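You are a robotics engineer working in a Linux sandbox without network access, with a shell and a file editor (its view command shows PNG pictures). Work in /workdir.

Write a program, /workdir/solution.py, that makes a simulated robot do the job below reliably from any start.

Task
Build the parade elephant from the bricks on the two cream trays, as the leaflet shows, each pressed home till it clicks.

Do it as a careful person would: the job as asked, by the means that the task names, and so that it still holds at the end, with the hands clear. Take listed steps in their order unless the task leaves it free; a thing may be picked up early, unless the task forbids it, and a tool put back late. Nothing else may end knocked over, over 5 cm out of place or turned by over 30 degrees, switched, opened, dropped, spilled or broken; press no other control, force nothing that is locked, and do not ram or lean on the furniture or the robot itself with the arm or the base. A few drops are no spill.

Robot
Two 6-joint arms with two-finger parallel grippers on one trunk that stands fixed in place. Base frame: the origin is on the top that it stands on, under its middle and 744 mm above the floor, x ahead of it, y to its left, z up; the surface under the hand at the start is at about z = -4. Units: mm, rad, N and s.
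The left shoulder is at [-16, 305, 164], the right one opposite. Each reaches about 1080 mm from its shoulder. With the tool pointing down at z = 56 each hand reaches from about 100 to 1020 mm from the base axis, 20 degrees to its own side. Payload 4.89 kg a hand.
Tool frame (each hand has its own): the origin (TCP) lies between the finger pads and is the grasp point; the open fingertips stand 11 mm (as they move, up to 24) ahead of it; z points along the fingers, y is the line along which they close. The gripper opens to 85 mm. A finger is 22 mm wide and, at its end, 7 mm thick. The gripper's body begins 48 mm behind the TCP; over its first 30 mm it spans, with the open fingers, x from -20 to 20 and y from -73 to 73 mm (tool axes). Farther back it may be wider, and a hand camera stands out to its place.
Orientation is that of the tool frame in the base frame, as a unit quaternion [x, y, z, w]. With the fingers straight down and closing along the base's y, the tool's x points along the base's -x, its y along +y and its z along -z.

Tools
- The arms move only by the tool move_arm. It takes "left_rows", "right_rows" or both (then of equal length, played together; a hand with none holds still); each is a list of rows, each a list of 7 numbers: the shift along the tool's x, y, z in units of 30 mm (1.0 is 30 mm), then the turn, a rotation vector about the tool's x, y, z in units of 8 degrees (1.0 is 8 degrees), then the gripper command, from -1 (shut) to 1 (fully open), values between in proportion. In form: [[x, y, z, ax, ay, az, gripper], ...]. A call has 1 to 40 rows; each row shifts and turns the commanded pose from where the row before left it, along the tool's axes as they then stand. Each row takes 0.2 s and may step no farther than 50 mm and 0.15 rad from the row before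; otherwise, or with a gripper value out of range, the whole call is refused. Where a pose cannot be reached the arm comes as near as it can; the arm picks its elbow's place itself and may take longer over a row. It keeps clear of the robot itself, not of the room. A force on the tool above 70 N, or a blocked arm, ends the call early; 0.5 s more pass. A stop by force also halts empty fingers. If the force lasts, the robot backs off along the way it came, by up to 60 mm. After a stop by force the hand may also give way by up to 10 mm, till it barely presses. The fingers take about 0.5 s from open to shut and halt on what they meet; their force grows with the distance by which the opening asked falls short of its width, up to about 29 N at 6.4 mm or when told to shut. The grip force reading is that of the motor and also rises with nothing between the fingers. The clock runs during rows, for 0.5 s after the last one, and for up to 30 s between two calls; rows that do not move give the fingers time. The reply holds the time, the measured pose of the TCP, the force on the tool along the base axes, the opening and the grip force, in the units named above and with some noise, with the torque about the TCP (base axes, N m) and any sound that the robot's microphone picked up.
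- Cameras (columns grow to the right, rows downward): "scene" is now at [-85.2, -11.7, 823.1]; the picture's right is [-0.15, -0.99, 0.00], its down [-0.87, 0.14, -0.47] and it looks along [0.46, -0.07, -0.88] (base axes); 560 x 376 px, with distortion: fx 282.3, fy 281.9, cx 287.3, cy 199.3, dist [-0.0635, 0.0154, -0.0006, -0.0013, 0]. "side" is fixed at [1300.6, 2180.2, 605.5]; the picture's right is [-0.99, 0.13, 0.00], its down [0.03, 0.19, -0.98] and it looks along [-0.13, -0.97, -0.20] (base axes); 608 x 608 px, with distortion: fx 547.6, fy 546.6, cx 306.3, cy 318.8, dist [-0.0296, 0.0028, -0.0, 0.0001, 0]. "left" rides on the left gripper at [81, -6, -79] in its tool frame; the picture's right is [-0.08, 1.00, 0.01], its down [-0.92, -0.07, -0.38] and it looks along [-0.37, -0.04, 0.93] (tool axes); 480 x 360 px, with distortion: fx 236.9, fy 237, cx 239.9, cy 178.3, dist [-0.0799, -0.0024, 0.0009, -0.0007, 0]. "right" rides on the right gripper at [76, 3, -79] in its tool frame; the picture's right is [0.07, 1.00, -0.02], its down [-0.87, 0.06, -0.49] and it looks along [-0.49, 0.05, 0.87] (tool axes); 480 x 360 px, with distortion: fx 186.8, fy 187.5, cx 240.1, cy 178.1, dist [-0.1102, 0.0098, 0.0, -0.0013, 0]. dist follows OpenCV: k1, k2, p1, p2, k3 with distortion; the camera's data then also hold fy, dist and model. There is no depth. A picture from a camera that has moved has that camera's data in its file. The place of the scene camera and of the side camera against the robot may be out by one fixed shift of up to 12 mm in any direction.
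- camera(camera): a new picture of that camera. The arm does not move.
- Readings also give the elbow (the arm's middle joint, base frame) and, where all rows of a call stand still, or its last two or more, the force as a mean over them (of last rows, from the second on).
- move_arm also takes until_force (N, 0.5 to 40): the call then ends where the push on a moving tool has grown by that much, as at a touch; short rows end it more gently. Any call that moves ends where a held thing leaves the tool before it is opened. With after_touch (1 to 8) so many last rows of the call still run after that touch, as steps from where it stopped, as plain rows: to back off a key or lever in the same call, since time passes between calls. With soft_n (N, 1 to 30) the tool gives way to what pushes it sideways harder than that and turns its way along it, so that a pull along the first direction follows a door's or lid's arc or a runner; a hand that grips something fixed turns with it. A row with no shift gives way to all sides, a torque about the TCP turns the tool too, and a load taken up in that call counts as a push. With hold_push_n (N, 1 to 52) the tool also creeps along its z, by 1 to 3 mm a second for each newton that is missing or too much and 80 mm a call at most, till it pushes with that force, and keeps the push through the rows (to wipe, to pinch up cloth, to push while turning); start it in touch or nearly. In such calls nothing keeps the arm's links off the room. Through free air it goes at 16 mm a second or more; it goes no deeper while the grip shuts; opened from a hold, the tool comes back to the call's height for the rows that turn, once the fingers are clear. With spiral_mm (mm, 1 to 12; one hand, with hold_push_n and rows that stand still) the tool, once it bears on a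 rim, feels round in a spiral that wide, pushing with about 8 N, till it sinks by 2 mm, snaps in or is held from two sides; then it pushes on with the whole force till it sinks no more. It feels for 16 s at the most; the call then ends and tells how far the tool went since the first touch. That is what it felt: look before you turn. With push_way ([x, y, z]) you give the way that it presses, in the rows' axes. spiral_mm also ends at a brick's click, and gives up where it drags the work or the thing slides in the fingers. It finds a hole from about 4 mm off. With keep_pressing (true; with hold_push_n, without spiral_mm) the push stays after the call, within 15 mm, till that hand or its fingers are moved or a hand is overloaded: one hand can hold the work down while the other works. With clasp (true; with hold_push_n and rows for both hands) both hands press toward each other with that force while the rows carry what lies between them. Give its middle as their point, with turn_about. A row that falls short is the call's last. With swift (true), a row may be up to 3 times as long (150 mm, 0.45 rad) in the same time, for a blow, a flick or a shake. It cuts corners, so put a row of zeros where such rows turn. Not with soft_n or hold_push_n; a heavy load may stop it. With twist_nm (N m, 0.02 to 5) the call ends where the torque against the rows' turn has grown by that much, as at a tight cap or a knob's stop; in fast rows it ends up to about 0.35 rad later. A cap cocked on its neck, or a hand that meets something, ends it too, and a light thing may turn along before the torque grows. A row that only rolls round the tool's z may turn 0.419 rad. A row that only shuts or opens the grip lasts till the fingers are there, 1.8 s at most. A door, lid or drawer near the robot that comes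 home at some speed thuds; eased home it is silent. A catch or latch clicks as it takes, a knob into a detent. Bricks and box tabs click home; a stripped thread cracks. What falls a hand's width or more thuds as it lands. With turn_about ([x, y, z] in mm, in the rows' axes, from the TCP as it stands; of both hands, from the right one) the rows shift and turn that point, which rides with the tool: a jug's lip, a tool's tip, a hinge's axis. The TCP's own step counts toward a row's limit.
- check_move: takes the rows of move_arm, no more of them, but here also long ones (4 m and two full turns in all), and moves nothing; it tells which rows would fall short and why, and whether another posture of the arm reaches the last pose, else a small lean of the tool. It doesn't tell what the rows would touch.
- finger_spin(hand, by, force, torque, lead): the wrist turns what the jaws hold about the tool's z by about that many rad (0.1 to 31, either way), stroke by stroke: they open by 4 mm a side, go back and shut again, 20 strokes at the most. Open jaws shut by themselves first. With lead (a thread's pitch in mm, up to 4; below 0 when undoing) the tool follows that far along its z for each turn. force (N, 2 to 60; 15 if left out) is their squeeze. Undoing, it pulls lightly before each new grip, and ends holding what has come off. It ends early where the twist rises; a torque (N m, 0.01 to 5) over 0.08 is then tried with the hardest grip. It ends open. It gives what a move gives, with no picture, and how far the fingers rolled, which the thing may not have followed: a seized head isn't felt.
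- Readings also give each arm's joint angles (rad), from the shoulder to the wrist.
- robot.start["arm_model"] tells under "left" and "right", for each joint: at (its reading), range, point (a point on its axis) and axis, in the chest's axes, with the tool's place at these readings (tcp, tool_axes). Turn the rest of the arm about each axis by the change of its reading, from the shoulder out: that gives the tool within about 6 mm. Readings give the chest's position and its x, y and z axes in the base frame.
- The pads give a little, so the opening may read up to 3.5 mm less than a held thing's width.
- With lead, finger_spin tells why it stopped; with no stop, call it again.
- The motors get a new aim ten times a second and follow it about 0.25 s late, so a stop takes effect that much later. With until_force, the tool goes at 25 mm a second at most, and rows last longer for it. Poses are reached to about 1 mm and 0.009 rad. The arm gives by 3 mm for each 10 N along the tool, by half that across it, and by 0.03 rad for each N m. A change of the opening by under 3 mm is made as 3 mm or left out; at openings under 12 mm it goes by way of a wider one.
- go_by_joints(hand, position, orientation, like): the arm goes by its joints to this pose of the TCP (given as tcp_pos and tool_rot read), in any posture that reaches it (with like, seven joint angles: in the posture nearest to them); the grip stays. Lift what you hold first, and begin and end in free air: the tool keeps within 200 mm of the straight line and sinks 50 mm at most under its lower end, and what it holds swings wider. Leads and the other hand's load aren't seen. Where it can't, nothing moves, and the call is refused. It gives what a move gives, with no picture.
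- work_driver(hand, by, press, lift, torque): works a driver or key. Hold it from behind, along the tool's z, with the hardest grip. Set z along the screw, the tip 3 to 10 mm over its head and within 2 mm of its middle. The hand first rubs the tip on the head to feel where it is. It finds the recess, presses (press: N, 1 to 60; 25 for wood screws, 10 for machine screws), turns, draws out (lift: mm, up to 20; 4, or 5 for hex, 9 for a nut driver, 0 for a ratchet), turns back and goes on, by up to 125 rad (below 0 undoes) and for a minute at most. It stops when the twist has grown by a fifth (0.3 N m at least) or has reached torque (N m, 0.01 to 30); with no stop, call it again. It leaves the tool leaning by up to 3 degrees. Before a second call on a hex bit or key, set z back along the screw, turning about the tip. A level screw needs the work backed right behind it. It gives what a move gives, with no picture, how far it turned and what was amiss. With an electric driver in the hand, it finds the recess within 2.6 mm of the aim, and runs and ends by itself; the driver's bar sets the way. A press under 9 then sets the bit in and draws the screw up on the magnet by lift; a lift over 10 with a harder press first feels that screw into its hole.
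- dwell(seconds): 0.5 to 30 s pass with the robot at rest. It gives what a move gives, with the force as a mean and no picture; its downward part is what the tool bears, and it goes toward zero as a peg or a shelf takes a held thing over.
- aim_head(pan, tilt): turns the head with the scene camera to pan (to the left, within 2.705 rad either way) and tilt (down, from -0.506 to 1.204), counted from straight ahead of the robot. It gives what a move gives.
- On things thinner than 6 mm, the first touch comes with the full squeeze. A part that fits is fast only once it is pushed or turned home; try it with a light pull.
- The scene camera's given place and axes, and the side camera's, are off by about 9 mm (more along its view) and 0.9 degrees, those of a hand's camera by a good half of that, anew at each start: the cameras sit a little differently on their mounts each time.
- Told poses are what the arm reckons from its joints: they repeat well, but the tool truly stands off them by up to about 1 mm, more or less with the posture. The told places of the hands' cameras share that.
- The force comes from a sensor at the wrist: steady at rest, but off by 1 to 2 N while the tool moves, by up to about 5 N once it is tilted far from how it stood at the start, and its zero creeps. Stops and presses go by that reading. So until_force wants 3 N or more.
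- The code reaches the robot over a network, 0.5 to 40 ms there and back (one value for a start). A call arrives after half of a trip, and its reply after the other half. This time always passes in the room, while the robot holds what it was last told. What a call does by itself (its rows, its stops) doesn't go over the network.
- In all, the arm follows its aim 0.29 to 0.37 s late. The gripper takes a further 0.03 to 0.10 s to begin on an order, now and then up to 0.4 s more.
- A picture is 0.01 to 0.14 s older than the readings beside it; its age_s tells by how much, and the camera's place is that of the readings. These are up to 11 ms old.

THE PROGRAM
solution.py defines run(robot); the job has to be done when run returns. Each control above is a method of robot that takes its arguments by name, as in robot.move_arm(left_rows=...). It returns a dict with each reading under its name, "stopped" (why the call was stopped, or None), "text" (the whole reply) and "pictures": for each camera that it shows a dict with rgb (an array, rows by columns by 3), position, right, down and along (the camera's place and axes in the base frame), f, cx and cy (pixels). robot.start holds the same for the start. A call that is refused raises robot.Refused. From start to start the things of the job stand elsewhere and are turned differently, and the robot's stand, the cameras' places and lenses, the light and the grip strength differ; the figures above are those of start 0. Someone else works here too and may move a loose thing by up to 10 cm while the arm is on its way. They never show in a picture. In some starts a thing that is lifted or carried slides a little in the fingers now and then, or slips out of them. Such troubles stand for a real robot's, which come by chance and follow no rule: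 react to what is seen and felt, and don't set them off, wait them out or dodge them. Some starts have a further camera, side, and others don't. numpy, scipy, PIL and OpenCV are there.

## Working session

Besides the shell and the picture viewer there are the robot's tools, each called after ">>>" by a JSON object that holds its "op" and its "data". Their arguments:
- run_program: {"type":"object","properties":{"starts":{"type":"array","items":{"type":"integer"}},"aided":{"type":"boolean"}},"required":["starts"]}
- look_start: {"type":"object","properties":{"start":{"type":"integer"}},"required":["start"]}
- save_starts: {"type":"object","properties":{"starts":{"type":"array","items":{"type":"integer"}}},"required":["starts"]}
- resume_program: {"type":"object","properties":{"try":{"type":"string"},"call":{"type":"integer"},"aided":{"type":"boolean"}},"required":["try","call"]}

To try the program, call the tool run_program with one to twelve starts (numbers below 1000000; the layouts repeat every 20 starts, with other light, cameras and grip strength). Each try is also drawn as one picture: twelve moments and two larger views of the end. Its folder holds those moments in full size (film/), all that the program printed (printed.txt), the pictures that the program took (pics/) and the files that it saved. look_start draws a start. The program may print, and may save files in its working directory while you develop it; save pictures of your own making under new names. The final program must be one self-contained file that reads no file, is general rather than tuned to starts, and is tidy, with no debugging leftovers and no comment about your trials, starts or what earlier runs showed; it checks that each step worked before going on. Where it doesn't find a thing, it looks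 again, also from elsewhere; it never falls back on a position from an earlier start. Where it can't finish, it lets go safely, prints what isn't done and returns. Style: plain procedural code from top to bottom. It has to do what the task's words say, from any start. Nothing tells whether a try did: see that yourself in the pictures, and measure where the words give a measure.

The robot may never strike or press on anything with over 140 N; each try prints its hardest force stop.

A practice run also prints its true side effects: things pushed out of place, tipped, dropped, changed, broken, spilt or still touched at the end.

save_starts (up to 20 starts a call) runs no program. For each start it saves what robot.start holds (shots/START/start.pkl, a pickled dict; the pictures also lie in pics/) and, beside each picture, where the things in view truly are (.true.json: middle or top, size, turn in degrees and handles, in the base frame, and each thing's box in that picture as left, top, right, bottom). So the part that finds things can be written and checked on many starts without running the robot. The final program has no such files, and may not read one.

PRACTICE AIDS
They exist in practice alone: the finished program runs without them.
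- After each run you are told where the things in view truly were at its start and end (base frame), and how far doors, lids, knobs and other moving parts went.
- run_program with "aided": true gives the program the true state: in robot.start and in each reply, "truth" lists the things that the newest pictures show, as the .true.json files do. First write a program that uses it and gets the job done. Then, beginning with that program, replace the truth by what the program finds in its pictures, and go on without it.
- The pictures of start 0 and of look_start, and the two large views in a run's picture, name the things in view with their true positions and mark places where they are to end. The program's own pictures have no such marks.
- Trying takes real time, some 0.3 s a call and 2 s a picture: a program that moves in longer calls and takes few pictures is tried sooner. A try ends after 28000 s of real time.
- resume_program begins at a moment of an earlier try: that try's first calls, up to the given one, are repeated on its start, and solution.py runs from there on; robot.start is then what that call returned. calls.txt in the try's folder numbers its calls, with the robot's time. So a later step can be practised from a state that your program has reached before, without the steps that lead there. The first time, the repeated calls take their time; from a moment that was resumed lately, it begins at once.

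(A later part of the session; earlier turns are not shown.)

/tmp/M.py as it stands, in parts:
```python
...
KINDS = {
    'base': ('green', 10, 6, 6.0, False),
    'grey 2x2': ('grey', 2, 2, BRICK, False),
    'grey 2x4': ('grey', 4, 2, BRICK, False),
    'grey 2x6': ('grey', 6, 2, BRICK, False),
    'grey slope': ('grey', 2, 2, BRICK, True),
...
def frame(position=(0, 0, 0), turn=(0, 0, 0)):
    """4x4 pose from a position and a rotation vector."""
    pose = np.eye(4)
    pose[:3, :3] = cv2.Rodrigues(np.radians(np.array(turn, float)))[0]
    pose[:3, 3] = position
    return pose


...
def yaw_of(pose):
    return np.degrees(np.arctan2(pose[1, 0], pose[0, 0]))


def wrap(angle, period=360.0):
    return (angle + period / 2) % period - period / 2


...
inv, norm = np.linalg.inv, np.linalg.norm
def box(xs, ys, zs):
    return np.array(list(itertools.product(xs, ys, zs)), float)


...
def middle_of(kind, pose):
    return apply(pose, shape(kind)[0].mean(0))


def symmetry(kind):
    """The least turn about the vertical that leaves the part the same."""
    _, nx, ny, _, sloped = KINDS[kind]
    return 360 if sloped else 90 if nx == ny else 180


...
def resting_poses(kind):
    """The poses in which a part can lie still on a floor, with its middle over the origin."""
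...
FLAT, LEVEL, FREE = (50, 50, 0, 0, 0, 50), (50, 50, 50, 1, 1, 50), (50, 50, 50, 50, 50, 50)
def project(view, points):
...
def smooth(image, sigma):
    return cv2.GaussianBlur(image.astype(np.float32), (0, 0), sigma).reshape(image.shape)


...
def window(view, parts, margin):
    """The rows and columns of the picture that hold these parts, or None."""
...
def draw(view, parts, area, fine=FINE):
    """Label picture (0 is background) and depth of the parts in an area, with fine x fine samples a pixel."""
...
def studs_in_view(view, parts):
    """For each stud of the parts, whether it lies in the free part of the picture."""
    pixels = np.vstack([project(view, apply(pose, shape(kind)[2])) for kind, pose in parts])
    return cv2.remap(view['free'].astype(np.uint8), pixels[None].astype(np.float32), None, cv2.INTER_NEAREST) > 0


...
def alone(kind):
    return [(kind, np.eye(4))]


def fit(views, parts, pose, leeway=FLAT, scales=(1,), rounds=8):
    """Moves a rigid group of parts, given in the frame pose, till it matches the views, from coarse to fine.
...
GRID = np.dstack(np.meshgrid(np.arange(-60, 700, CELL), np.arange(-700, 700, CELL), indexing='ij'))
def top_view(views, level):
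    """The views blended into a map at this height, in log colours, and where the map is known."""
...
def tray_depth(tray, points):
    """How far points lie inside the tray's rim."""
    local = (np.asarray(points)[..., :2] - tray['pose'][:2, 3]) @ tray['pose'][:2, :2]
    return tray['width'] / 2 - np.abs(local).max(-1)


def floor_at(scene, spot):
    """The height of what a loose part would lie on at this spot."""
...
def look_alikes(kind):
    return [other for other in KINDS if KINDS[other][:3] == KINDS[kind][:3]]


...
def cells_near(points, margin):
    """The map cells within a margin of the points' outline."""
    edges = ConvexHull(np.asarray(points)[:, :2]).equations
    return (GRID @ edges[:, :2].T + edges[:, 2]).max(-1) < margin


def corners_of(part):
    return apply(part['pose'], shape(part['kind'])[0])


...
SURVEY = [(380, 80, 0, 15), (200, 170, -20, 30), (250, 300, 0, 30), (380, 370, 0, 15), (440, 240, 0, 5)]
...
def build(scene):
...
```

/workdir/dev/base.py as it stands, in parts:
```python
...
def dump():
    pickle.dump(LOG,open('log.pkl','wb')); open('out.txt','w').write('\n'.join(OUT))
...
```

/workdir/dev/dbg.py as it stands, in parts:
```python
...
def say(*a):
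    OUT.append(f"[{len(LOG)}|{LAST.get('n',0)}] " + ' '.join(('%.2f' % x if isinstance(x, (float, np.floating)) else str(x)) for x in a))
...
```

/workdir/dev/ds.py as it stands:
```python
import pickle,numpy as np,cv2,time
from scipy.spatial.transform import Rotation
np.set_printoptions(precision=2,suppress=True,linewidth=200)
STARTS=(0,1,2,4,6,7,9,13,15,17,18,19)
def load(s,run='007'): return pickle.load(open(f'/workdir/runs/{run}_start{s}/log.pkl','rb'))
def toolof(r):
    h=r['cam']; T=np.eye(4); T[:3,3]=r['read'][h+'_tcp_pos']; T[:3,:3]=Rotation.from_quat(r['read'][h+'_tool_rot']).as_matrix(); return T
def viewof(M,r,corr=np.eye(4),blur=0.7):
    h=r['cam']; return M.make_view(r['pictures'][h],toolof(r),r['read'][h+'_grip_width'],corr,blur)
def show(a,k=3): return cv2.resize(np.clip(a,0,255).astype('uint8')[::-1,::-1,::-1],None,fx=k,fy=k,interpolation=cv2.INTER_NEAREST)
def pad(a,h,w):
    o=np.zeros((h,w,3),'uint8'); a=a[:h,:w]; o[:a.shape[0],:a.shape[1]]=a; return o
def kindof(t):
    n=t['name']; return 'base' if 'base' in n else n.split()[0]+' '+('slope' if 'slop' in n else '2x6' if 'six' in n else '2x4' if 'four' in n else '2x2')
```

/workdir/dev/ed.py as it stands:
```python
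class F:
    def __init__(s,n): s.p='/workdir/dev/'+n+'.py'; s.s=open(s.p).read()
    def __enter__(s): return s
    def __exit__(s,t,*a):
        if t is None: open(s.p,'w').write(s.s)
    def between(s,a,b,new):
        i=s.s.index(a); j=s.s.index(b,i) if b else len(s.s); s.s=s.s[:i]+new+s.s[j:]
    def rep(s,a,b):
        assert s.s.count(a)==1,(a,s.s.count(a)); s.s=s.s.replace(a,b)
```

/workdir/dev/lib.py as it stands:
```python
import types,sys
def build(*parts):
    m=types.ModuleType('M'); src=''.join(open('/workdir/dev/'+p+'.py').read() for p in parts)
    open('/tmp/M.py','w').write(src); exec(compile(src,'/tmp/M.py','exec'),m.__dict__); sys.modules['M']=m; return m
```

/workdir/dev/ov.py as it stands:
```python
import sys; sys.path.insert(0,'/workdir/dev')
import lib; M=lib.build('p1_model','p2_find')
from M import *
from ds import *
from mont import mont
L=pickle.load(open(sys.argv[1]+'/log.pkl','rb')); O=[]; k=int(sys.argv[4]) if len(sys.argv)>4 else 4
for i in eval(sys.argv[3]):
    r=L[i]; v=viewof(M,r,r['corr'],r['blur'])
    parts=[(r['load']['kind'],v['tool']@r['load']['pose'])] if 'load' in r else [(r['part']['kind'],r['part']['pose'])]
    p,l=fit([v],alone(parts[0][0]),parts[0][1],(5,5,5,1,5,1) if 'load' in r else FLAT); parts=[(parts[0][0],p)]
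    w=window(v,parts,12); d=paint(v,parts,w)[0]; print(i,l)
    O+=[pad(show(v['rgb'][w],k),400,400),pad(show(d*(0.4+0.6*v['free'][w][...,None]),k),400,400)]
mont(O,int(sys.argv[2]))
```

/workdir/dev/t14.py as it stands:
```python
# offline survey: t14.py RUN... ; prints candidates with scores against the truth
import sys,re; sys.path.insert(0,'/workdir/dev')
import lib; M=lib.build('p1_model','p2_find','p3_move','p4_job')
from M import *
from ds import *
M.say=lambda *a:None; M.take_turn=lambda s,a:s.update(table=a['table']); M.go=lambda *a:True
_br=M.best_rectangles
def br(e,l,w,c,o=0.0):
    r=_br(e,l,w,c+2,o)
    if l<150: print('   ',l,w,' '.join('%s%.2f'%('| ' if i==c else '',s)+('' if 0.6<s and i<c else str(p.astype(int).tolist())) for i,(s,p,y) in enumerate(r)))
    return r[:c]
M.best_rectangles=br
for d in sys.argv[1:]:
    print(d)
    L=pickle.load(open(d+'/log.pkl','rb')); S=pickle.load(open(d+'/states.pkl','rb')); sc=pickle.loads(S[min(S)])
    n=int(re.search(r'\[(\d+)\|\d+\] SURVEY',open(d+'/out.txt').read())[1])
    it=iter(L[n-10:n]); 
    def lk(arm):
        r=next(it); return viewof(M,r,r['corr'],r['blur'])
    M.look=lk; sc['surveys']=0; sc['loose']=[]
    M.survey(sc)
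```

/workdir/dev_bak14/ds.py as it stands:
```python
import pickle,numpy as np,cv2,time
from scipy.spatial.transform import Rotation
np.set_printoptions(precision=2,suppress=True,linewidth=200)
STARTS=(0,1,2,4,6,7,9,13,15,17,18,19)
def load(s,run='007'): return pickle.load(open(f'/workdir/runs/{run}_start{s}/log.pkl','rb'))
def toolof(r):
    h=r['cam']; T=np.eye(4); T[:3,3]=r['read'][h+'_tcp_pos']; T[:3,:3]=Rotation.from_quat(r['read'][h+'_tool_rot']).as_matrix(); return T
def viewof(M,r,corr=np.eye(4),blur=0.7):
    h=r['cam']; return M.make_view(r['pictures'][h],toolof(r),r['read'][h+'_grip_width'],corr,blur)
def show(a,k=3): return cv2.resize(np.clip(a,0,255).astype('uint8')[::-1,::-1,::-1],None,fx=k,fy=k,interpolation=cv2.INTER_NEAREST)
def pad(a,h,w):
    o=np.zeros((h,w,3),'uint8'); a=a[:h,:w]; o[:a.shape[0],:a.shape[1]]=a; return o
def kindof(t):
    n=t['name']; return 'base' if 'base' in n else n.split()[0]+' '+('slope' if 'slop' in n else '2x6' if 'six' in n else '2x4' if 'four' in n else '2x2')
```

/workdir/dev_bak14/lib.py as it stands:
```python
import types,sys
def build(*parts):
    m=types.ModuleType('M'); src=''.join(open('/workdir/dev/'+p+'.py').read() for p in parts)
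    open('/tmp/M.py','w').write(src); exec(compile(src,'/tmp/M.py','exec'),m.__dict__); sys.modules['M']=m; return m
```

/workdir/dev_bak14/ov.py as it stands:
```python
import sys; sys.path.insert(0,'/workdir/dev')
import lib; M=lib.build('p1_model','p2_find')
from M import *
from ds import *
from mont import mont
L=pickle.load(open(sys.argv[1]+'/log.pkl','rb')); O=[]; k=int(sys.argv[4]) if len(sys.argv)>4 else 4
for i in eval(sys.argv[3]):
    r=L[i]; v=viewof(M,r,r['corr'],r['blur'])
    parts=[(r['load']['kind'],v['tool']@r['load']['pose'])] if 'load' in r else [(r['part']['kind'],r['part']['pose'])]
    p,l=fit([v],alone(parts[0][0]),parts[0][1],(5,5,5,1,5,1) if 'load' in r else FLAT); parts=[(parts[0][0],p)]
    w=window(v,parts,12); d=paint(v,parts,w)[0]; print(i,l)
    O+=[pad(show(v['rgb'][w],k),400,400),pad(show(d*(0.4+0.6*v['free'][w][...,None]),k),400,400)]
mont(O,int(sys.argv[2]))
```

```bash
cd /workdir && for r in 016_start7 016_start6 016_start19 017_start10 017_start5 017_start20; do echo "## $r"; python3 - $r <<'E'
import sys,re,pickle,numpy as np
d='/workdir/runs/'+sys.argv[1]
ls=open(d+'/out.txt').read().split('\n')
for i,l in enumerate(ls):
    if 'FALLEN' in l:
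        j=max(k for k in range(i) if 'inspect' in ls[k]); print(ls[j][:100]); 
        nx=[x for x in ls[i+2:] if 'inspect' in x][0]; print('   next',nx[:100])
L=pickle.load(open(d+'/log.pkl','rb'))
# movements of things not in the hand
prev={}
for n,r in enumerate(L):
    for t in r.get('truth') or []:
        k=t.get('id',t['name'])
print(L[30]['truth'][1])
E
done
```

```text
## 016_start7
[55|294] inspect grey slope [115.53 173.7  -62.86] 0.34
   next [67|336] inspect grey 2x2 [ 91.86 228.62  51.29] 0.85
{'name': 'grey two-by-two brick', 'centre': [289.0, -395.0, 16.0], 'size': [32.0, 32.0, 23.0], 'yaw': -4.0, 'tilt': 0, 'foot_top_z': [4.0, 27.0]}
## 016_start6
[60|316] inspect grey slope [246.46 201.59   8.85] 0.27
   next [72|356] inspect grey 2x2 [294.68 132.19   5.61] 0.89
{'name': 'grey two-by-two brick', 'centre': [166.0, 135.0, 16.0], 'size': [32.0, 32.0, 23.0], 'yaw': 79.0, 'tilt': 0, 'foot_top_z': [4.0, 27.0]}
## 016_start19
[50|253] inspect grey slope [ 191.47 -485.27  -76.14] 0.58
   next [62|299] inspect grey 2x2 [ 187.8  -469.55  103.8 ] 0.82
{'name': 'grey two-by-two brick', 'centre': [266.0, -467.0, 15.0], 'size': [32.0, 32.0, 23.0], 'yaw': -147.0, 'tilt': 0, 'foot_top_z': [3.0, 26.0]}
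## 017_start10
[53|270] inspect grey slope [157.12 114.16  33.55] 0.24
   next [65|310] inspect grey 2x2 [160.43  43.22  42.48] 0.73
[115|654] inspect red plate [425.62 -24.5   16.11] 0.55
   next [117|662] inspect red plate [422.07 -26.33 105.68] 0.87
{'name': 'grey two-by-two brick', 'centre': [298.0, 279.0, 7.0], 'size': [32.0, 32.0, 23.0], 'yaw': -130.0, 'tilt': 0, 'foot_top_z': [-4.0, 19.0]}
## 017_start5
[42|208] inspect grey 2x2 [ 250.13 -256.28   -1.76] 0.69
   next [54|248] inspect grey 2x2 [ 249.82 -256.39   -1.6 ] 0.71
[64|309] inspect grey slope [ 246.26  284.52 -158.4 ] 0.17
   next [76|349] inspect grey 2x2 [324.93 254.28  13.  ] 0.80
[103|528] inspect pink slope [300.01  71.73 -57.57] 0.18
   next [106|539] inspect pink slope [298.88  82.88  93.89] 0.83
{'name': 'grey two-by-two brick', 'centre': [243.0, 280.0, 9.0], 'size': [32.0, 32.0, 23.0], 'yaw': 19.0, 'tilt': 0, 'foot_top_z': [-3.0, 21.0]}
## 017_start20
[33|147] inspect grey slope [361.35  65.85  56.66] 0.18
   next [45|187] inspect grey 2x2 [425.85  83.43  58.38] 0.79
{'name': 'grey two-by-two brick', 'centre': [223.0, 271.0, 12.0], 'size': [32.0, 32.0, 23.0], 'yaw': 7.0, 'tilt': 0, 'foot_top_z': [0.0, 24.0]}
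```

```bash
cd /workdir && grep -E "^\[4[1-3]\|" runs/017_start5/out.txt | cut -c1-150; rm -f /tmp/a.png; python3 dev/ov.py runs/017_start5 4 "[41,42,102,103]" 6
```

```text
[41|205] inspect grey slope [ 334.59 -448.71 -136.55] 0.80
[42|208]   beside grey 2x4 [ 293.29 -287.64   50.86] 0.70
[42|208] inspect grey 2x2 [ 250.13 -256.28   -1.76] 0.69
[43|211] FALLEN grey slope [ 245.68 -245.11    7.68] [-0.27  0.86 -0.44] 0.50
[43|211] inspect grey slope [ 248.14 -252.79  -32.43] 0.50
41 0.6870448589324951
42 0.6957371234893799
102 0.11980967968702316
103 0.804492712020874
```

View /tmp/a.png

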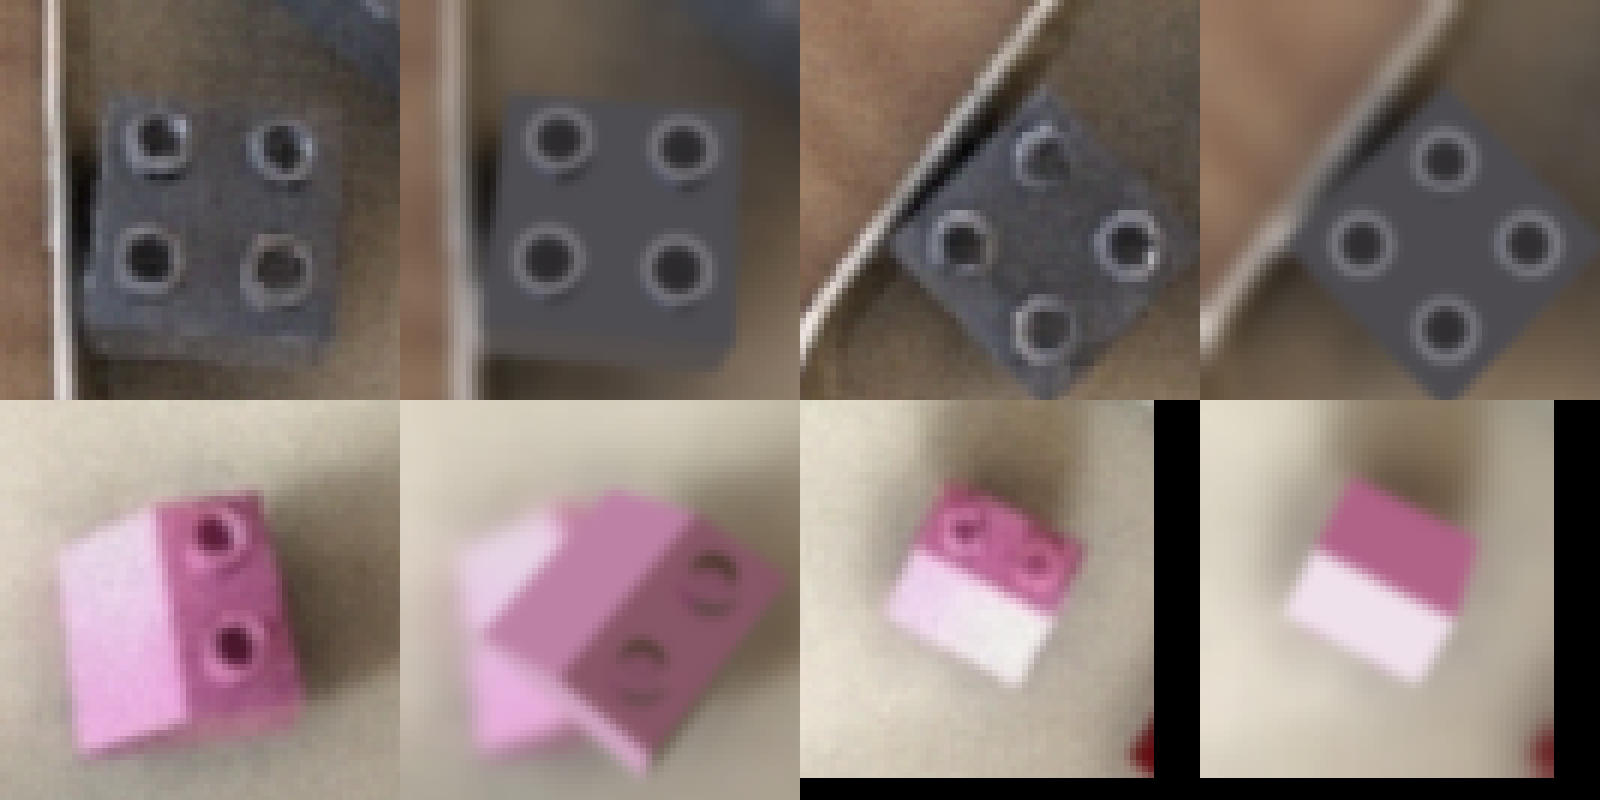

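```bash
cd /workdir/dev && cp -r /workdir/dev /workdir/dev_bak17 && python3 - <<'E'
from ed import F
with F('p2_find') as f:
    f.between("def identify(views","def cells_near",'''def edge_field(image):
    """The direction of the edges in a picture, as doubled angles, whatever their contrast."""
    by_row, by_column = np.gradient(smooth(image, 0.9), axis=(0, 1))
    doubled, strength = ((by_column + 1j * by_row) ** 2).sum(-1), (by_column ** 2 + by_row ** 2).sum(-1)
    doubled /= strength + smooth(strength, 2) + 3 * np.median(strength) + 1e-3
    return smooth(np.dstack([doubled.real, doubled.imag]), 0.6)


def match_edges(view, edges, kind, pose, reach):
    """Slides a part's drawn edges over the picture, up to so many mm.  Gives the best score and its pose."""
    area = window(view, [(kind, pose)], 4)
    if area is None:
        return 0.0, pose
    labels = draw(view, [(kind, pose)], area, 1)[0]
    drawn = edge_field(labels[..., None] == np.unique(labels))
    shifts = box(*[np.arange(-reach, reach, 0.7)] * 2, [0])
    middle = middle_of(kind, pose)
    columns, rows = np.round(project(view, middle + shifts) - project(view, middle)).astype(int).T
    border = max(np.abs(rows).max(), np.abs(columns).max())
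    around = cv2.copyMakeBorder(edges, *[border] * 4, cv2.BORDER_CONSTANT)[tuple(slice(s.start, s.stop + 2 * border) for s in area)]
    scores = cv2.matchTemplate(around, drawn, cv2.TM_CCORR)[rows + border, columns + border] / (norm(drawn) + 1e-6)
    return scores.max(), frame(shifts[scores.argmax()]) @ pose


def identify(views, kinds, spot, reach=18):
    """Which of these kinds lies near this spot of the floor, and how.

    One view finds a part that stands upright; two find it on whatever face it lies and however it leans.
    """
    guesses = []
    for view in views:
        edges = edge_field(view['rgb']) * view['free'][..., None]
        matches = [(*match_edges(view, edges, kind, frame(spot, (0, 0, yaw)) @ rest, reach), kind)
                   for kind in kinds for rest in resting_poses(kind) if len(views) > 1 or rest[2, 2] > 0.99
                   for yaw in range(0, symmetry(kind) if abs(rest[2, 2]) > 0.99 else 360, 20 // KINDS[kind][1])]
        guesses += sorted(matches, key=lambda match: -match[0])[:4 * len(views)]
    found = []
    for _, pose, kind in guesses:
        pivot = frame(middle_of(kind, pose))
        for leeway, doubt in [(FLAT, 0.0), (FREE, 0.04)][:len(views)]:
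            moved = fit(views, [(kind, inv(pivot) @ pose)], pivot, leeway, (1, 1))[0] @ inv(pivot) @ pose
            likeness = np.mean([fit([view], alone(kind), moved, [0.2] * 6)[1] for view in views])
            found.append({'kind': kind, 'pose': moved, 'likeness': likeness - doubt})
    return max(found, key=lambda part: part['likeness'])


''')
with F('p1_model') as f:
    f.rep("return np.array(list(itertools.product(xs, ys, zs)), float)","return np.stack(np.meshgrid(xs, ys, zs, indexing='ij'), -1).reshape(-1, 3).astype(float)")
E
cat > t15.py <<'E'
import sys,re,glob; sys.path.insert(0,'/workdir/dev')
import lib; M=lib.build('p1_model','p2_find')
from M import *
from ds import *
rng=np.random.default_rng(0)
for d in sys.argv[1:]:
    L=pickle.load(open(d+'/log.pkl','rb')); n=bad=0; t=time.time(); ls=[]; fs=[]
    for i,r in enumerate(L):
        if r['tag']=='inspect' and r['part']['likeness']>0.62 and r['part']['pose'][2,2]>0.99:
            v=viewof(M,r,r['corr'],r['blur']); p=r['part']
            spot=p['pose'][:3,3]+np.r_[rng.uniform(-13,13,2),0]
            f=identify([v],look_alikes(p['kind']),spot); n+=1; ls.append(f['likeness'])
            e=norm((f['pose']-p['pose'])[:3,3]); a=abs(wrap(yaw_of(f['pose'])-yaw_of(p['pose']),symmetry(p['kind'])))
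            if f['kind']!=p['kind'] or e>0.7 or a>1.5: bad+=1; print('  ',i,p['kind'],round(p['likeness'],2),'->',f['kind'],round(f['likeness'],2),round(e,1),round(a,1))
    print(d,n,bad,'%.2fs'%((time.time()-t)/n),np.min(ls))
E
cd ..; export OMP_NUM_THREADS=1 OPENBLAS_NUM_THREADS=1; python3 dev/t15.py runs/017_* > /tmp/o1 2>&1 & python3 dev/t15.py runs/016_* > /tmp/o2 2>&1; wait; cat /tmp/o1 /tmp/o2
```

```text
runs/017_start10 22 0 0.56s 0.744130551815033
runs/017_start11 21 0 0.60s 0.7752470970153809
runs/017_start20 24 0 0.96s 0.731519877910614
runs/017_start3 21 0 0.55s 0.7231298685073853
runs/017_start5 21 0 0.69s 0.690139889717102
runs/017_start8 19 0 0.60s 0.7689406871795654
runs/016_start1 21 0 0.51s 0.7696173787117004
runs/016_start19 23 0 0.54s 0.7812280058860779
runs/016_start2 21 0 0.83s 0.7460587620735168
runs/016_start6 26 0 0.50s 0.7606403231620789
runs/016_start7 24 0 0.54s 0.7890238761901855
runs/016_start9 26 0 0.55s 0.7843287587165833
```

```bash
cd /workdir/dev && cat > t16.py <<'E'
import sys,re,glob; sys.path.insert(0,'/workdir/dev')
import lib; M=lib.build('p1_model','p2_find')
from M import *
from ds import *
for d in sys.argv[1:]:
    L=pickle.load(open(d+'/log.pkl','rb')); S=pickle.load(open(d+'/states.pkl','rb')); ls=open(d+'/out.txt').read().split('\n')
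    for k,l in enumerate(ls):
        m=re.match(r'\[(\d+)\|(\d+)\] FALLEN (\w+ \w+) \[(.*?)\]',l)
        if not m: continue
        i=int(m[1])-1; sc=pickle.loads(S[max(c for c in S if c<=int(m[2]))])
        V=[viewof(M,r,r['corr'],r['blur']) for r in L[i-1:i+1]]
        p=L[i-1]['part']; spot=middle_of(p['kind'],p['pose'])[:2]
        t=time.time(); f1=identify(V[:1],look_alikes(m[3]),(*spot,floor_at(sc,spot))); f=identify(V,look_alikes(m[3]),(*spot,floor_at(sc,spot)))
        print(d[5:],i,'old',l.split()[-1],'| one',f1['kind'],'%.2f'%f1['likeness'],'| two',f['kind'],middle_of(f['kind'],f['pose']),f['pose'][:3,2],'%.2f'%f['likeness'],'%.0fs'%(time.time()-t))
E
cd ..; export OMP_NUM_THREADS=1 OPENBLAS_NUM_THREADS=1; python3 dev/t16.py runs/017_* > /tmp/o1 2>&1 & python3 dev/t16.py runs/016_* runs/015_start0 > /tmp/o2 2>&1; wait; cat /tmp/o1 /tmp/o2
```

```text
017_start10 53 old 0.33 | one grey slope 0.29 | two grey slope [162.33  99.1    8.14] [ 0.99  0.14 -0.  ] 0.40 10s
017_start10 115 old 0.86 | one red plate 0.52 | two red plate [422.3  -26.71 100.48] [-0.03  0.05  1.  ] 0.82 11s
017_start20 33 old 0.38 | one grey slope 0.30 | two grey 2x2 [376.53  60.56  23.87] [ 0.02 -0.99  0.16] 0.31 28s
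017_start3 89 old 0.44 | one grey slope 0.34 | two grey slope [ 220.72 -456.68   12.43] [0.15 0.99 0.  ] 0.43 12s
017_start5 42 old 0.50 | one grey 2x2 0.69 | two grey 2x2 [ 250.32 -256.25    7.23] [-0. -0.  1.] 0.69 13s
017_start5 64 old 0.51 | one grey slope 0.21 | two grey slope [221.62 292.38  -7.97] [-0.66  0.74 -0.16] 0.33 15s
017_start5 103 old 0.78 | one pink slope 0.86 | two pink slope [298.78  83.01   6.59] [0. 0. 1.] 0.87 9s
017_start8 35 old 0.31 | one grey slope 0.65 | two grey slope [ 376.59 -163.42   10.99] [ 0. -0.  1.] 0.59 12s
017_start8 51 old 0.45 | one grey slope 0.31 | two grey 2x2 [ 356.82 -199.98   15.68] [-0.  0. -1.] 0.49 11s
017_start8 63 old 0.63 | one grey slope 0.49 | two grey slope [594.04  77.74  13.48] [ 0.99 -0.17  0.  ] 0.67 10s
016_start19 50 old 0.40 | one grey 2x2 0.78 | two grey 2x2 [ 187.59 -469.54   12.84] [ 0. -0.  1.] 0.74 6s
016_start6 60 old 0.22 | one grey slope 0.21 | two grey slope [232.24 216.43  20.24] [ 0.98  0.18 -0.  ] 0.27 10s
016_start7 55 old 0.40 | one grey slope 0.51 | two grey slope [110.89 186.78  12.01] [ 0.99 -0.01 -0.12] 0.50 8s
015_start0 1 old 0.36 | one grey 2x2 0.30 | two grey slope [22.13 69.28  5.5 ] [0. 0. 1.] 0.34 21s
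015_start0 13 old 0.82 | one grey slope 0.49 | two grey 2x2 [156.38 -90.47  12.44] [-0.69 -0.72 -0.  ] 0.82 15s
015_start0 45 old 0.14 | one pink slope 0.16 | two pink slope [ 341.08 -352.82    9.14] [ 0.2  -0.63 -0.75] 0.15 15s
```

```bash
cd /workdir/dev && python3 - <<'E'
from ed import F
with F('p2_find') as f:
    f.rep('''def colour_evidence(''','''def cream_of(colours):
    """The tray's colour in this light from the map cells on it, also where the camera is overexposed."""
    usual, unclipped = np.median(colours, 0), colours[colours.max(1) < np.log(252)]
    if len(unclipped) < 100:
        return usual
    light = unclipped.mean(1)
    tint = np.median(unclipped[light >= min(usual.mean(), np.percentile(light, 80))], 0)
    return tint + (usual - tint).max()


def colour_evidence(''')
    f.rep("""                left[cells_near(corners_of(parts[-1]), 4)] = 0
""","""                left[cells_near(corners_of(parts[-1]), 4)] = 0
                odds = odds - cells_near(corners_of(parts[-1]), 12) * 0.3
""")
with F('p4_job') as f:
    f.rep("""        arm['cream'] = np.median(colours[known & (tray_depth(tray, GRID) > 10)], 0)
        evidence[arm['name']] = {colour: sure * known for colour, sure in colour_evidence(colours, arm['cream']).items()}
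""","""        cream = cream_of(colours[known & (tray_depth(tray, GRID) > 0)])
        evidence[arm['name']] = {colour: sure * known for colour, sure in colour_evidence(colours, cream).items()}
""")
    f.rep("""    table = cells_near(np.vstack(corners + [box([30], (-300, 300), [0])]), 20 + 20 * min(scene['surveys'], 4))
""","""    wider = 20 * min(scene['surveys'], 4)
    table = cells_near(np.vstack(corners + [box([30], (-300, 300), [0])]) - (wider, 0, 0), 20 + wider) & (GRID[..., 0] > 10 - wider / 2)
""")
    f.between("            kind, pose = other['kind'], other['pose']\n            near","                say('inspect' if","""            middle = middle_of(other['kind'], other['pose'])[:2]
            near = norm(middle - spot) < 80 and studs_in_view(views[-1], [(other['kind'], other['pose'])]).all()
            if other is part or (near and not other['likeness']):
                found = identify(views if other is part else views[-1:], look_alikes(other['kind']), (*middle, floor_at(scene, middle)))
                if other is part and len(views) == 2: say('FALLEN', found['kind'], middle_of(found['kind'], found['pose']), found['pose'][:3, 2], found['likeness'])
""")
    f.rep("(0.04 if slip[2, 3] > 1.5 else 0.12)","(0.04 if slip[2, 3] > 1.5 + abs(slip[0, 3]) else 0.12)")
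E
cd ..; export OMP_NUM_THREADS=1 OPENBLAS_NUM_THREADS=1; python3 dev/t14.py runs/017_* > /tmp/o1 2>&1 & python3 dev/t14.py runs/016_* > /tmp/o2 2>&1; wait; cat /tmp/o1 /tmp/o2 | awk '/^runs/{print; n=0; next} {n++; if(n==5||n==6) print; else printf "%s ", $3}'
```

```text
runs/017_start10
0.89 0.86 0.76 0.90     34.0 34.0 0.89 0.85 0.81 0.79 0.78 0.78 0.75 0.73 0.66 | 0.21[30, -176] 0.13[494, 230]
    34.0 34.0 0.91 0.88 | 0.13[526, -244] 0.09[474, -250]
0.75 0.81 runs/017_start11
0.90 0.84 0.87 0.89     34.0 34.0 0.86 0.84 0.83 0.83 0.79 0.77 0.73 0.71 0.53[160, 202] | 0.13[228, 150] 0.13[266, 118]
    34.0 34.0 0.93 0.92 | 0.10[472, 170] 0.09[304, -374]
0.74 0.86 runs/017_start20
0.81 0.91 0.76 0.91     34.0 34.0 0.93 0.90 0.88 0.87 0.87 0.85 0.84 0.84 0.57[42, 74] | 0.29[14, -88] 0.20[374, 46]
    34.0 34.0 0.92 0.87 | 0.09[358, -378] 0.08[362, -326]
0.75 0.84 runs/017_start3
0.93 0.89 0.87 0.94     34.0 34.0 0.90 0.89 0.87 0.86 0.86 0.84 0.83 0.69 0.57[198, 112] | 0.31[30, -190] 0.18[12, -170]
    34.0 34.0 0.92 0.86 | 0.15[538, 126] 0.14[488, 138]
0.64 0.74 runs/017_start5
0.92 0.89 0.86 0.94     34.0 34.0 0.92 0.91 0.90 0.89 0.79 0.78 0.63 0.63 0.54[102, 112] | 0.30[12, -94] 0.10[474, -454]
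    34.0 34.0 0.79 0.65 | 0.08[252, 224] 0.07[202, 234]
0.79 0.84 runs/017_start8
0.94 0.92 0.79 0.62     34.0 34.0 0.91 0.90 0.87 0.55[298, 346] 0.31[370, 280] 0.31[392, 184] 0.25[496, 272] 0.17[490, 364] 0.11[388, -178] | 0.07[432, -178] 0.07[162, 342]
    34.0 34.0 0.82 0.29[434, 316] | 0.07[374, -266] 0.06[340, -280]
0.63 0.81 runs/016_start1
0.87 0.88 0.85 0.91     34.0 34.0 0.92 0.86 0.84 0.83 0.83 0.81 0.76 0.63 0.52[150, 198] | 0.13[340, 104] 0.09[252, 258]
    34.0 34.0 0.76 0.57[414, 334] | 0.09[388, 334] 0.08[436, 320]
0.77 0.73 runs/016_start19
0.91 0.94 0.83 0.87     34.0 34.0 0.92 0.92 0.90 0.89 0.88 0.86 0.81 0.64 0.59[102, 104] | 0.29[190, -494] 0.28[16, -86]
    34.0 34.0 0.90 0.89 | 0.12[344, -466] 0.12[342, -414]
0.74 0.88 runs/016_start2
0.89 0.89 0.77 0.96     34.0 34.0 0.88 0.81 0.78 0.77 0.75 0.75 0.74 0.68 0.54[232, 248] | 0.16[456, 152] 0.10[494, 118]
    34.0 34.0 0.94 0.81 | 0.08[468, 382] 0.08[432, 346]
0.78 0.90 runs/016_start6
0.94 0.87 0.77 0.92     34.0 34.0 0.93 0.90 0.87 0.86 0.86 0.86 0.82 0.70 0.56[78, 250] | 0.16[136, 336] 0.14[154, 366]
    34.0 34.0 0.95 0.92 | 0.09[192, -318] 0.08[394, -292]
0.76 0.83 runs/016_start7
0.89 0.84 0.79 0.91     34.0 34.0 0.91 0.89 0.86 0.85 0.82 0.81 0.79 0.76 0.61 | 0.15[44, -192] 0.09[240, -444]
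    34.0 34.0 0.93 0.89 | 0.12[442, 334] 0.11[406, 370]
0.64 0.77 runs/016_start9
0.90 0.92 0.88 0.93     34.0 34.0 0.92 0.85 0.83 0.76 0.75 0.72 0.69 0.65 0.51[132, 208] | 0.11[246, -188] 0.10[262, -164]
    34.0 34.0 0.91 0.75 | 0.08[352, 228] 0.08[336, 254]
0.65 0.74 
```

```bash
cd /workdir && cat > dev/t17.py <<'E'
# caches survey maps
import sys,re,glob,os; sys.path.insert(0,'/workdir/dev')
import lib; M=lib.build('p1_model','p2_find')
from M import *
from ds import *
for d in sys.argv[1:]:
    if not os.path.exists(d+'/maps.pkl'):
        L=pickle.load(open(d+'/log.pkl','rb')); S=pickle.load(open(d+'/states.pkl','rb')); sc=pickle.loads(S[min(S)])
        n=int(re.search(r'\[(\d+)\|\d+\] SURVEY',open(d+'/out.txt').read())[1]); out={}
        for name,rs in (('right',L[n-10:n-5]),('left',L[n-5:n])):
            col,known=top_view([viewof(M,r,r['corr'],r['blur']) for r in rs],sc['table']+13)
            T={(kindof(t),*t['centre'][:2]) for r in rs for t in r.get('truth') or []}
            out[name]=(col.astype('float16'),known,sc['trays'][name],T)
        pickle.dump(out,open(d+'/maps.pkl','wb'))
    for name,(col,known,tray,T) in pickle.load(open(d+'/maps.pkl','rb')).items():
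        col=col.astype('float32'); dep=tray_depth(tray,GRID)
        cream=np.median(col[known&(dep>10)],0)
        def med(c): return np.median(np.vstack([col[norm(GRID-t[1:],axis=-1)<12] for t in T if t[0].startswith(c) and tray_depth(tray,np.array(t[1:]))>0] or [np.zeros((1,3))]),0)
        g=med('grey'); ch=g-cream
        free=(dep>10)&np.all([norm(GRID-t[1:],axis=-1)>(28 if '2x2' in t[0] or 'slope' in t[0] else 55) for t in T],0)&(col[...,0]-col[...,1]<cream[0]-cream[1]+0.2)
        sh=col[free]; sh=np.median(sh[sh.mean(1)<np.percentile(sh.mean(1),2)],0)-cream
        tb=np.median(col[(dep<-5)&(dep>-30)],0)-cream
        print(d[9:],name[0],np.exp(cream).round()-5,'grey',np.exp(g).round()-5,'b-r %.2f l %.2f'%(ch[2]-ch[0],ch.mean()),'| shadow %.2f l %.2f'%(sh[2]-sh[0],sh.mean()),'| table %.2f l %.2f'%(tb[2]-tb[0],tb.mean()))
E
export OMP_NUM_THREADS=1 OPENBLAS_NUM_THREADS=1; python3 dev/t17.py runs/017_* > /tmp/o1 2>&1 & python3 dev/t17.py runs/016_* > /tmp/o2 2>&1; wait; cat /tmp/o1 /tmp/o2
```

```text
start10 r [178. 151. 135.] grey [105.  98.  98.] b-r 0.20 l -0.41 | shadow -0.06 l -0.18 | table -0.24 l -0.21
start10 l [172. 154. 148.] grey [102. 100. 110.] b-r 0.21 l -0.40 | shadow -0.11 l -0.34 | table -0.29 l -0.36
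start11 r [188. 175. 144.] grey [122. 125. 121.] b-r 0.25 l -0.30 | shadow -0.03 l -0.18 | table -0.25 l -0.22
start11 l [186. 180. 159.] grey [112. 116. 116.] b-r 0.19 l -0.40 | shadow -0.10 l -0.30 | table -0.28 l -0.29
start20 r [182. 163. 143.] grey [97. 96. 97.] b-r 0.23 l -0.49 | shadow -0.06 l -0.24 | table -0.15 l -0.18
start20 l [213. 178. 163.] grey [119. 106. 113.] b-r 0.22 l -0.47 | shadow -0.12 l -0.42 | table -0.28 l -0.24
start3 r [149. 136. 119.] grey [88. 87. 91.] b-r 0.25 l -0.40 | shadow -0.06 l -0.29 | table -0.46 l -0.39
start3 l [161. 156. 136.] grey [86. 90. 92.] b-r 0.22 l -0.50 | shadow -0.08 l -0.47 | table -0.43 l -0.38
start5 r [148. 132. 115.] grey [84. 82. 84.] b-r 0.23 l -0.43 | shadow -0.06 l -0.22 | table -0.27 l -0.15
start5 l [169. 155. 139.] grey [103. 104. 106.] b-r 0.21 l -0.38 | shadow -0.14 l -0.37 | table -0.38 l -0.32
start8 r [150. 136. 102.] grey [73. 73. 66.] b-r 0.28 l -0.56 | shadow -0.02 l -0.32 | table -0.29 l -0.31
start8 l [245. 240. 199.] grey [136. 132. 121.] b-r 0.09 l -0.54 | shadow -0.16 l -0.52 | table -0.42 l -0.36
start1 r [171. 157. 130.] grey [99. 99. 95.] b-r 0.22 l -0.42 | shadow -0.03 l -0.22 | table -0.55 l -0.32
start1 l [183. 164. 151.] grey [97. 93. 98.] b-r 0.19 l -0.52 | shadow -0.06 l -0.33 | table -0.61 l -0.48
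start19 r [173. 154. 119.] grey [97. 93. 84.] b-r 0.23 l -0.46 | shadow -0.08 l -0.28 | table -0.29 l -0.20
start19 l [222. 192. 161.] grey [119. 111. 109.] b-r 0.23 l -0.51 | shadow -0.11 l -0.43 | table -0.37 l -0.24
start2 r [178. 148. 134.] grey [103.  93.  99.] b-r 0.23 l -0.42 | shadow -0.06 l -0.27 | table -0.21 l -0.12
start2 l [199. 190. 179.] grey [105. 107. 114.] b-r 0.18 l -0.53 | shadow -0.10 l -0.34 | table -0.22 l -0.22
start6 r [240. 236. 206.] grey [136. 145. 144.] b-r 0.20 l -0.46 | shadow -0.04 l -0.19 | table -0.26 l -0.32
start6 l [212. 198. 190.] grey [123. 124. 139.] b-r 0.23 l -0.43 | shadow -0.16 l -0.58 | table -0.33 l -0.40
start7 r [151. 132. 125.] grey [92. 87. 97.] b-r 0.23 l -0.37 | shadow -0.02 l -0.31 | table -0.16 l -0.08
start7 l [163. 151. 141.] grey [ 95.  94. 102.] b-r 0.21 l -0.43 | shadow -0.09 l -0.29 | table -0.23 l -0.22
start9 r [182. 163. 141.] grey [98. 93. 94.] b-r 0.21 l -0.51 | shadow -0.11 l -0.31 | table -0.45 l -0.27
start9 l [222. 198. 181.] grey [122. 116. 121.] b-r 0.20 l -0.50 | shadow -0.11 l -0.46 | table -0.37 l -0.25
```

```bash
cd /workdir/dev && python3 - <<'E'
from ed import F
with F('p2_find') as f:
    f.between("    usual, unclipped","def colour_evidence",'''    usual, unclipped = np.median(colours, 0), colours[colours.max(1) < np.log(225)]
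    if usual.max() < np.log(238) or len(unclipped) < 100:
        return usual
    tint = np.median(unclipped[unclipped.min(1) >= np.percentile(unclipped.min(1), 70)], 0)
    return tint + (usual - tint).max()


''')
E
cd ..; python3 dev/t14.py runs/017_start8 runs/016_start6 | awk '/^runs/{print; n=0; next} {n++; if(n==5||n==6) print; else printf "%s ", $3}'
```

```text
runs/017_start8
0.88 0.95 0.75 0.74     34.0 34.0 0.94 0.92 0.86 0.85 0.81 0.80 0.76 0.69 0.64 | 0.54[348, 160] 0.48[280, 170]
    34.0 34.0 0.91 0.37[432, 316] | 0.09[378, -268] 0.08[350, -312]
0.64 0.79 runs/016_start6
0.94 0.90 0.77 0.92     34.0 34.0 0.93 0.91 0.90 0.87 0.86 0.85 0.85 0.77 0.59[78, 250] | 0.17[136, 336] 0.14[154, 366]
    34.0 34.0 0.95 0.92 | 0.09[192, -318] 0.08[394, -292]
0.76 0.82 
```

```bash
cd /workdir && cat runs/*/out.txt | grep HEARD | sed 's/^[^ ]* //' | sort | uniq -c; grep -l "pop" runs/*/out.txt | while read f; do echo $f; grep -B7 -A4 -m1 pop $f | cut -c1-140; done | head -60
```

```text
    283 HEARD click
      2 HEARD pop
runs/010_start4/out.txt
[29|105]   held 8 [ 0.6   0.31 -0.96 -0.   -0.6   0.17] 0.68
[29|105]   plate [0.05 0.08 0.  ] 0.81
[29|107] HEARD click
[29|107]   PRESS grey 2x2 1 above [ 0.65  0.47  7.05  0.19 -0.12  0.01] after [ 0.38 -0.61  1.35 -0.08 -0.29  0.02] True 1
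[30|108]   held 8 [-0.13 -0.29  0.18 -0.    0.14 -0.  ] 0.62
[30|108]   plate [ 0.87 -1.   -0.17] 0.65
[30|108]   seen after [-0.39 -0.04  1.17 -0.08 -0.15  0.19]
[30|109] HEARD pop
[30|110] ===== 2 grey 2x2 1 0 0
[31|113] inspect grey 2x2 [454.99 308.21  65.81] 0.87
[31|114] grasp (270, 0, 6.5, 5, 0, 0, np.float64(20.7)) True
[32|116]   pre [-0.35 -0.31 -0.    0.    0.    0.2 ] 0.88
runs/012_start4/out.txt
[31|123]   above [0.02 0.07 6.82 0.16 0.11 0.18]
[31|124]   touch [0.06 0.16 3.62 0.16 0.11 0.18] 0
[32|125]   held 1 [ 0.7   0.45  0.   -0.05  0.1   0.18] 0.73
[32|125]   plate [-0.33  0.57  0.1 ] 0.82
[32|125]   miss 0.34 [-0.33  0.01  4.31  0.2   0.21 -0.1 ]
[32|126] HEARD click
[32|126]   PRESS grey 2x2 0 0 [ 0.1  -0.84  1.3   0.19 -0.38 -0.1 ] 1
[32|128] HEARD pop
[32|131] HEARD click
[32|131]   top 0 [-0.1  -0.46  0.49 -0.25  0.06  0.12] 8.40 2
[32|132] ===== 2 grey 2x2 4 0 0
[33|137]   beside grey 2x6 [ 370.99 -122.81   92.55] 0.37
```

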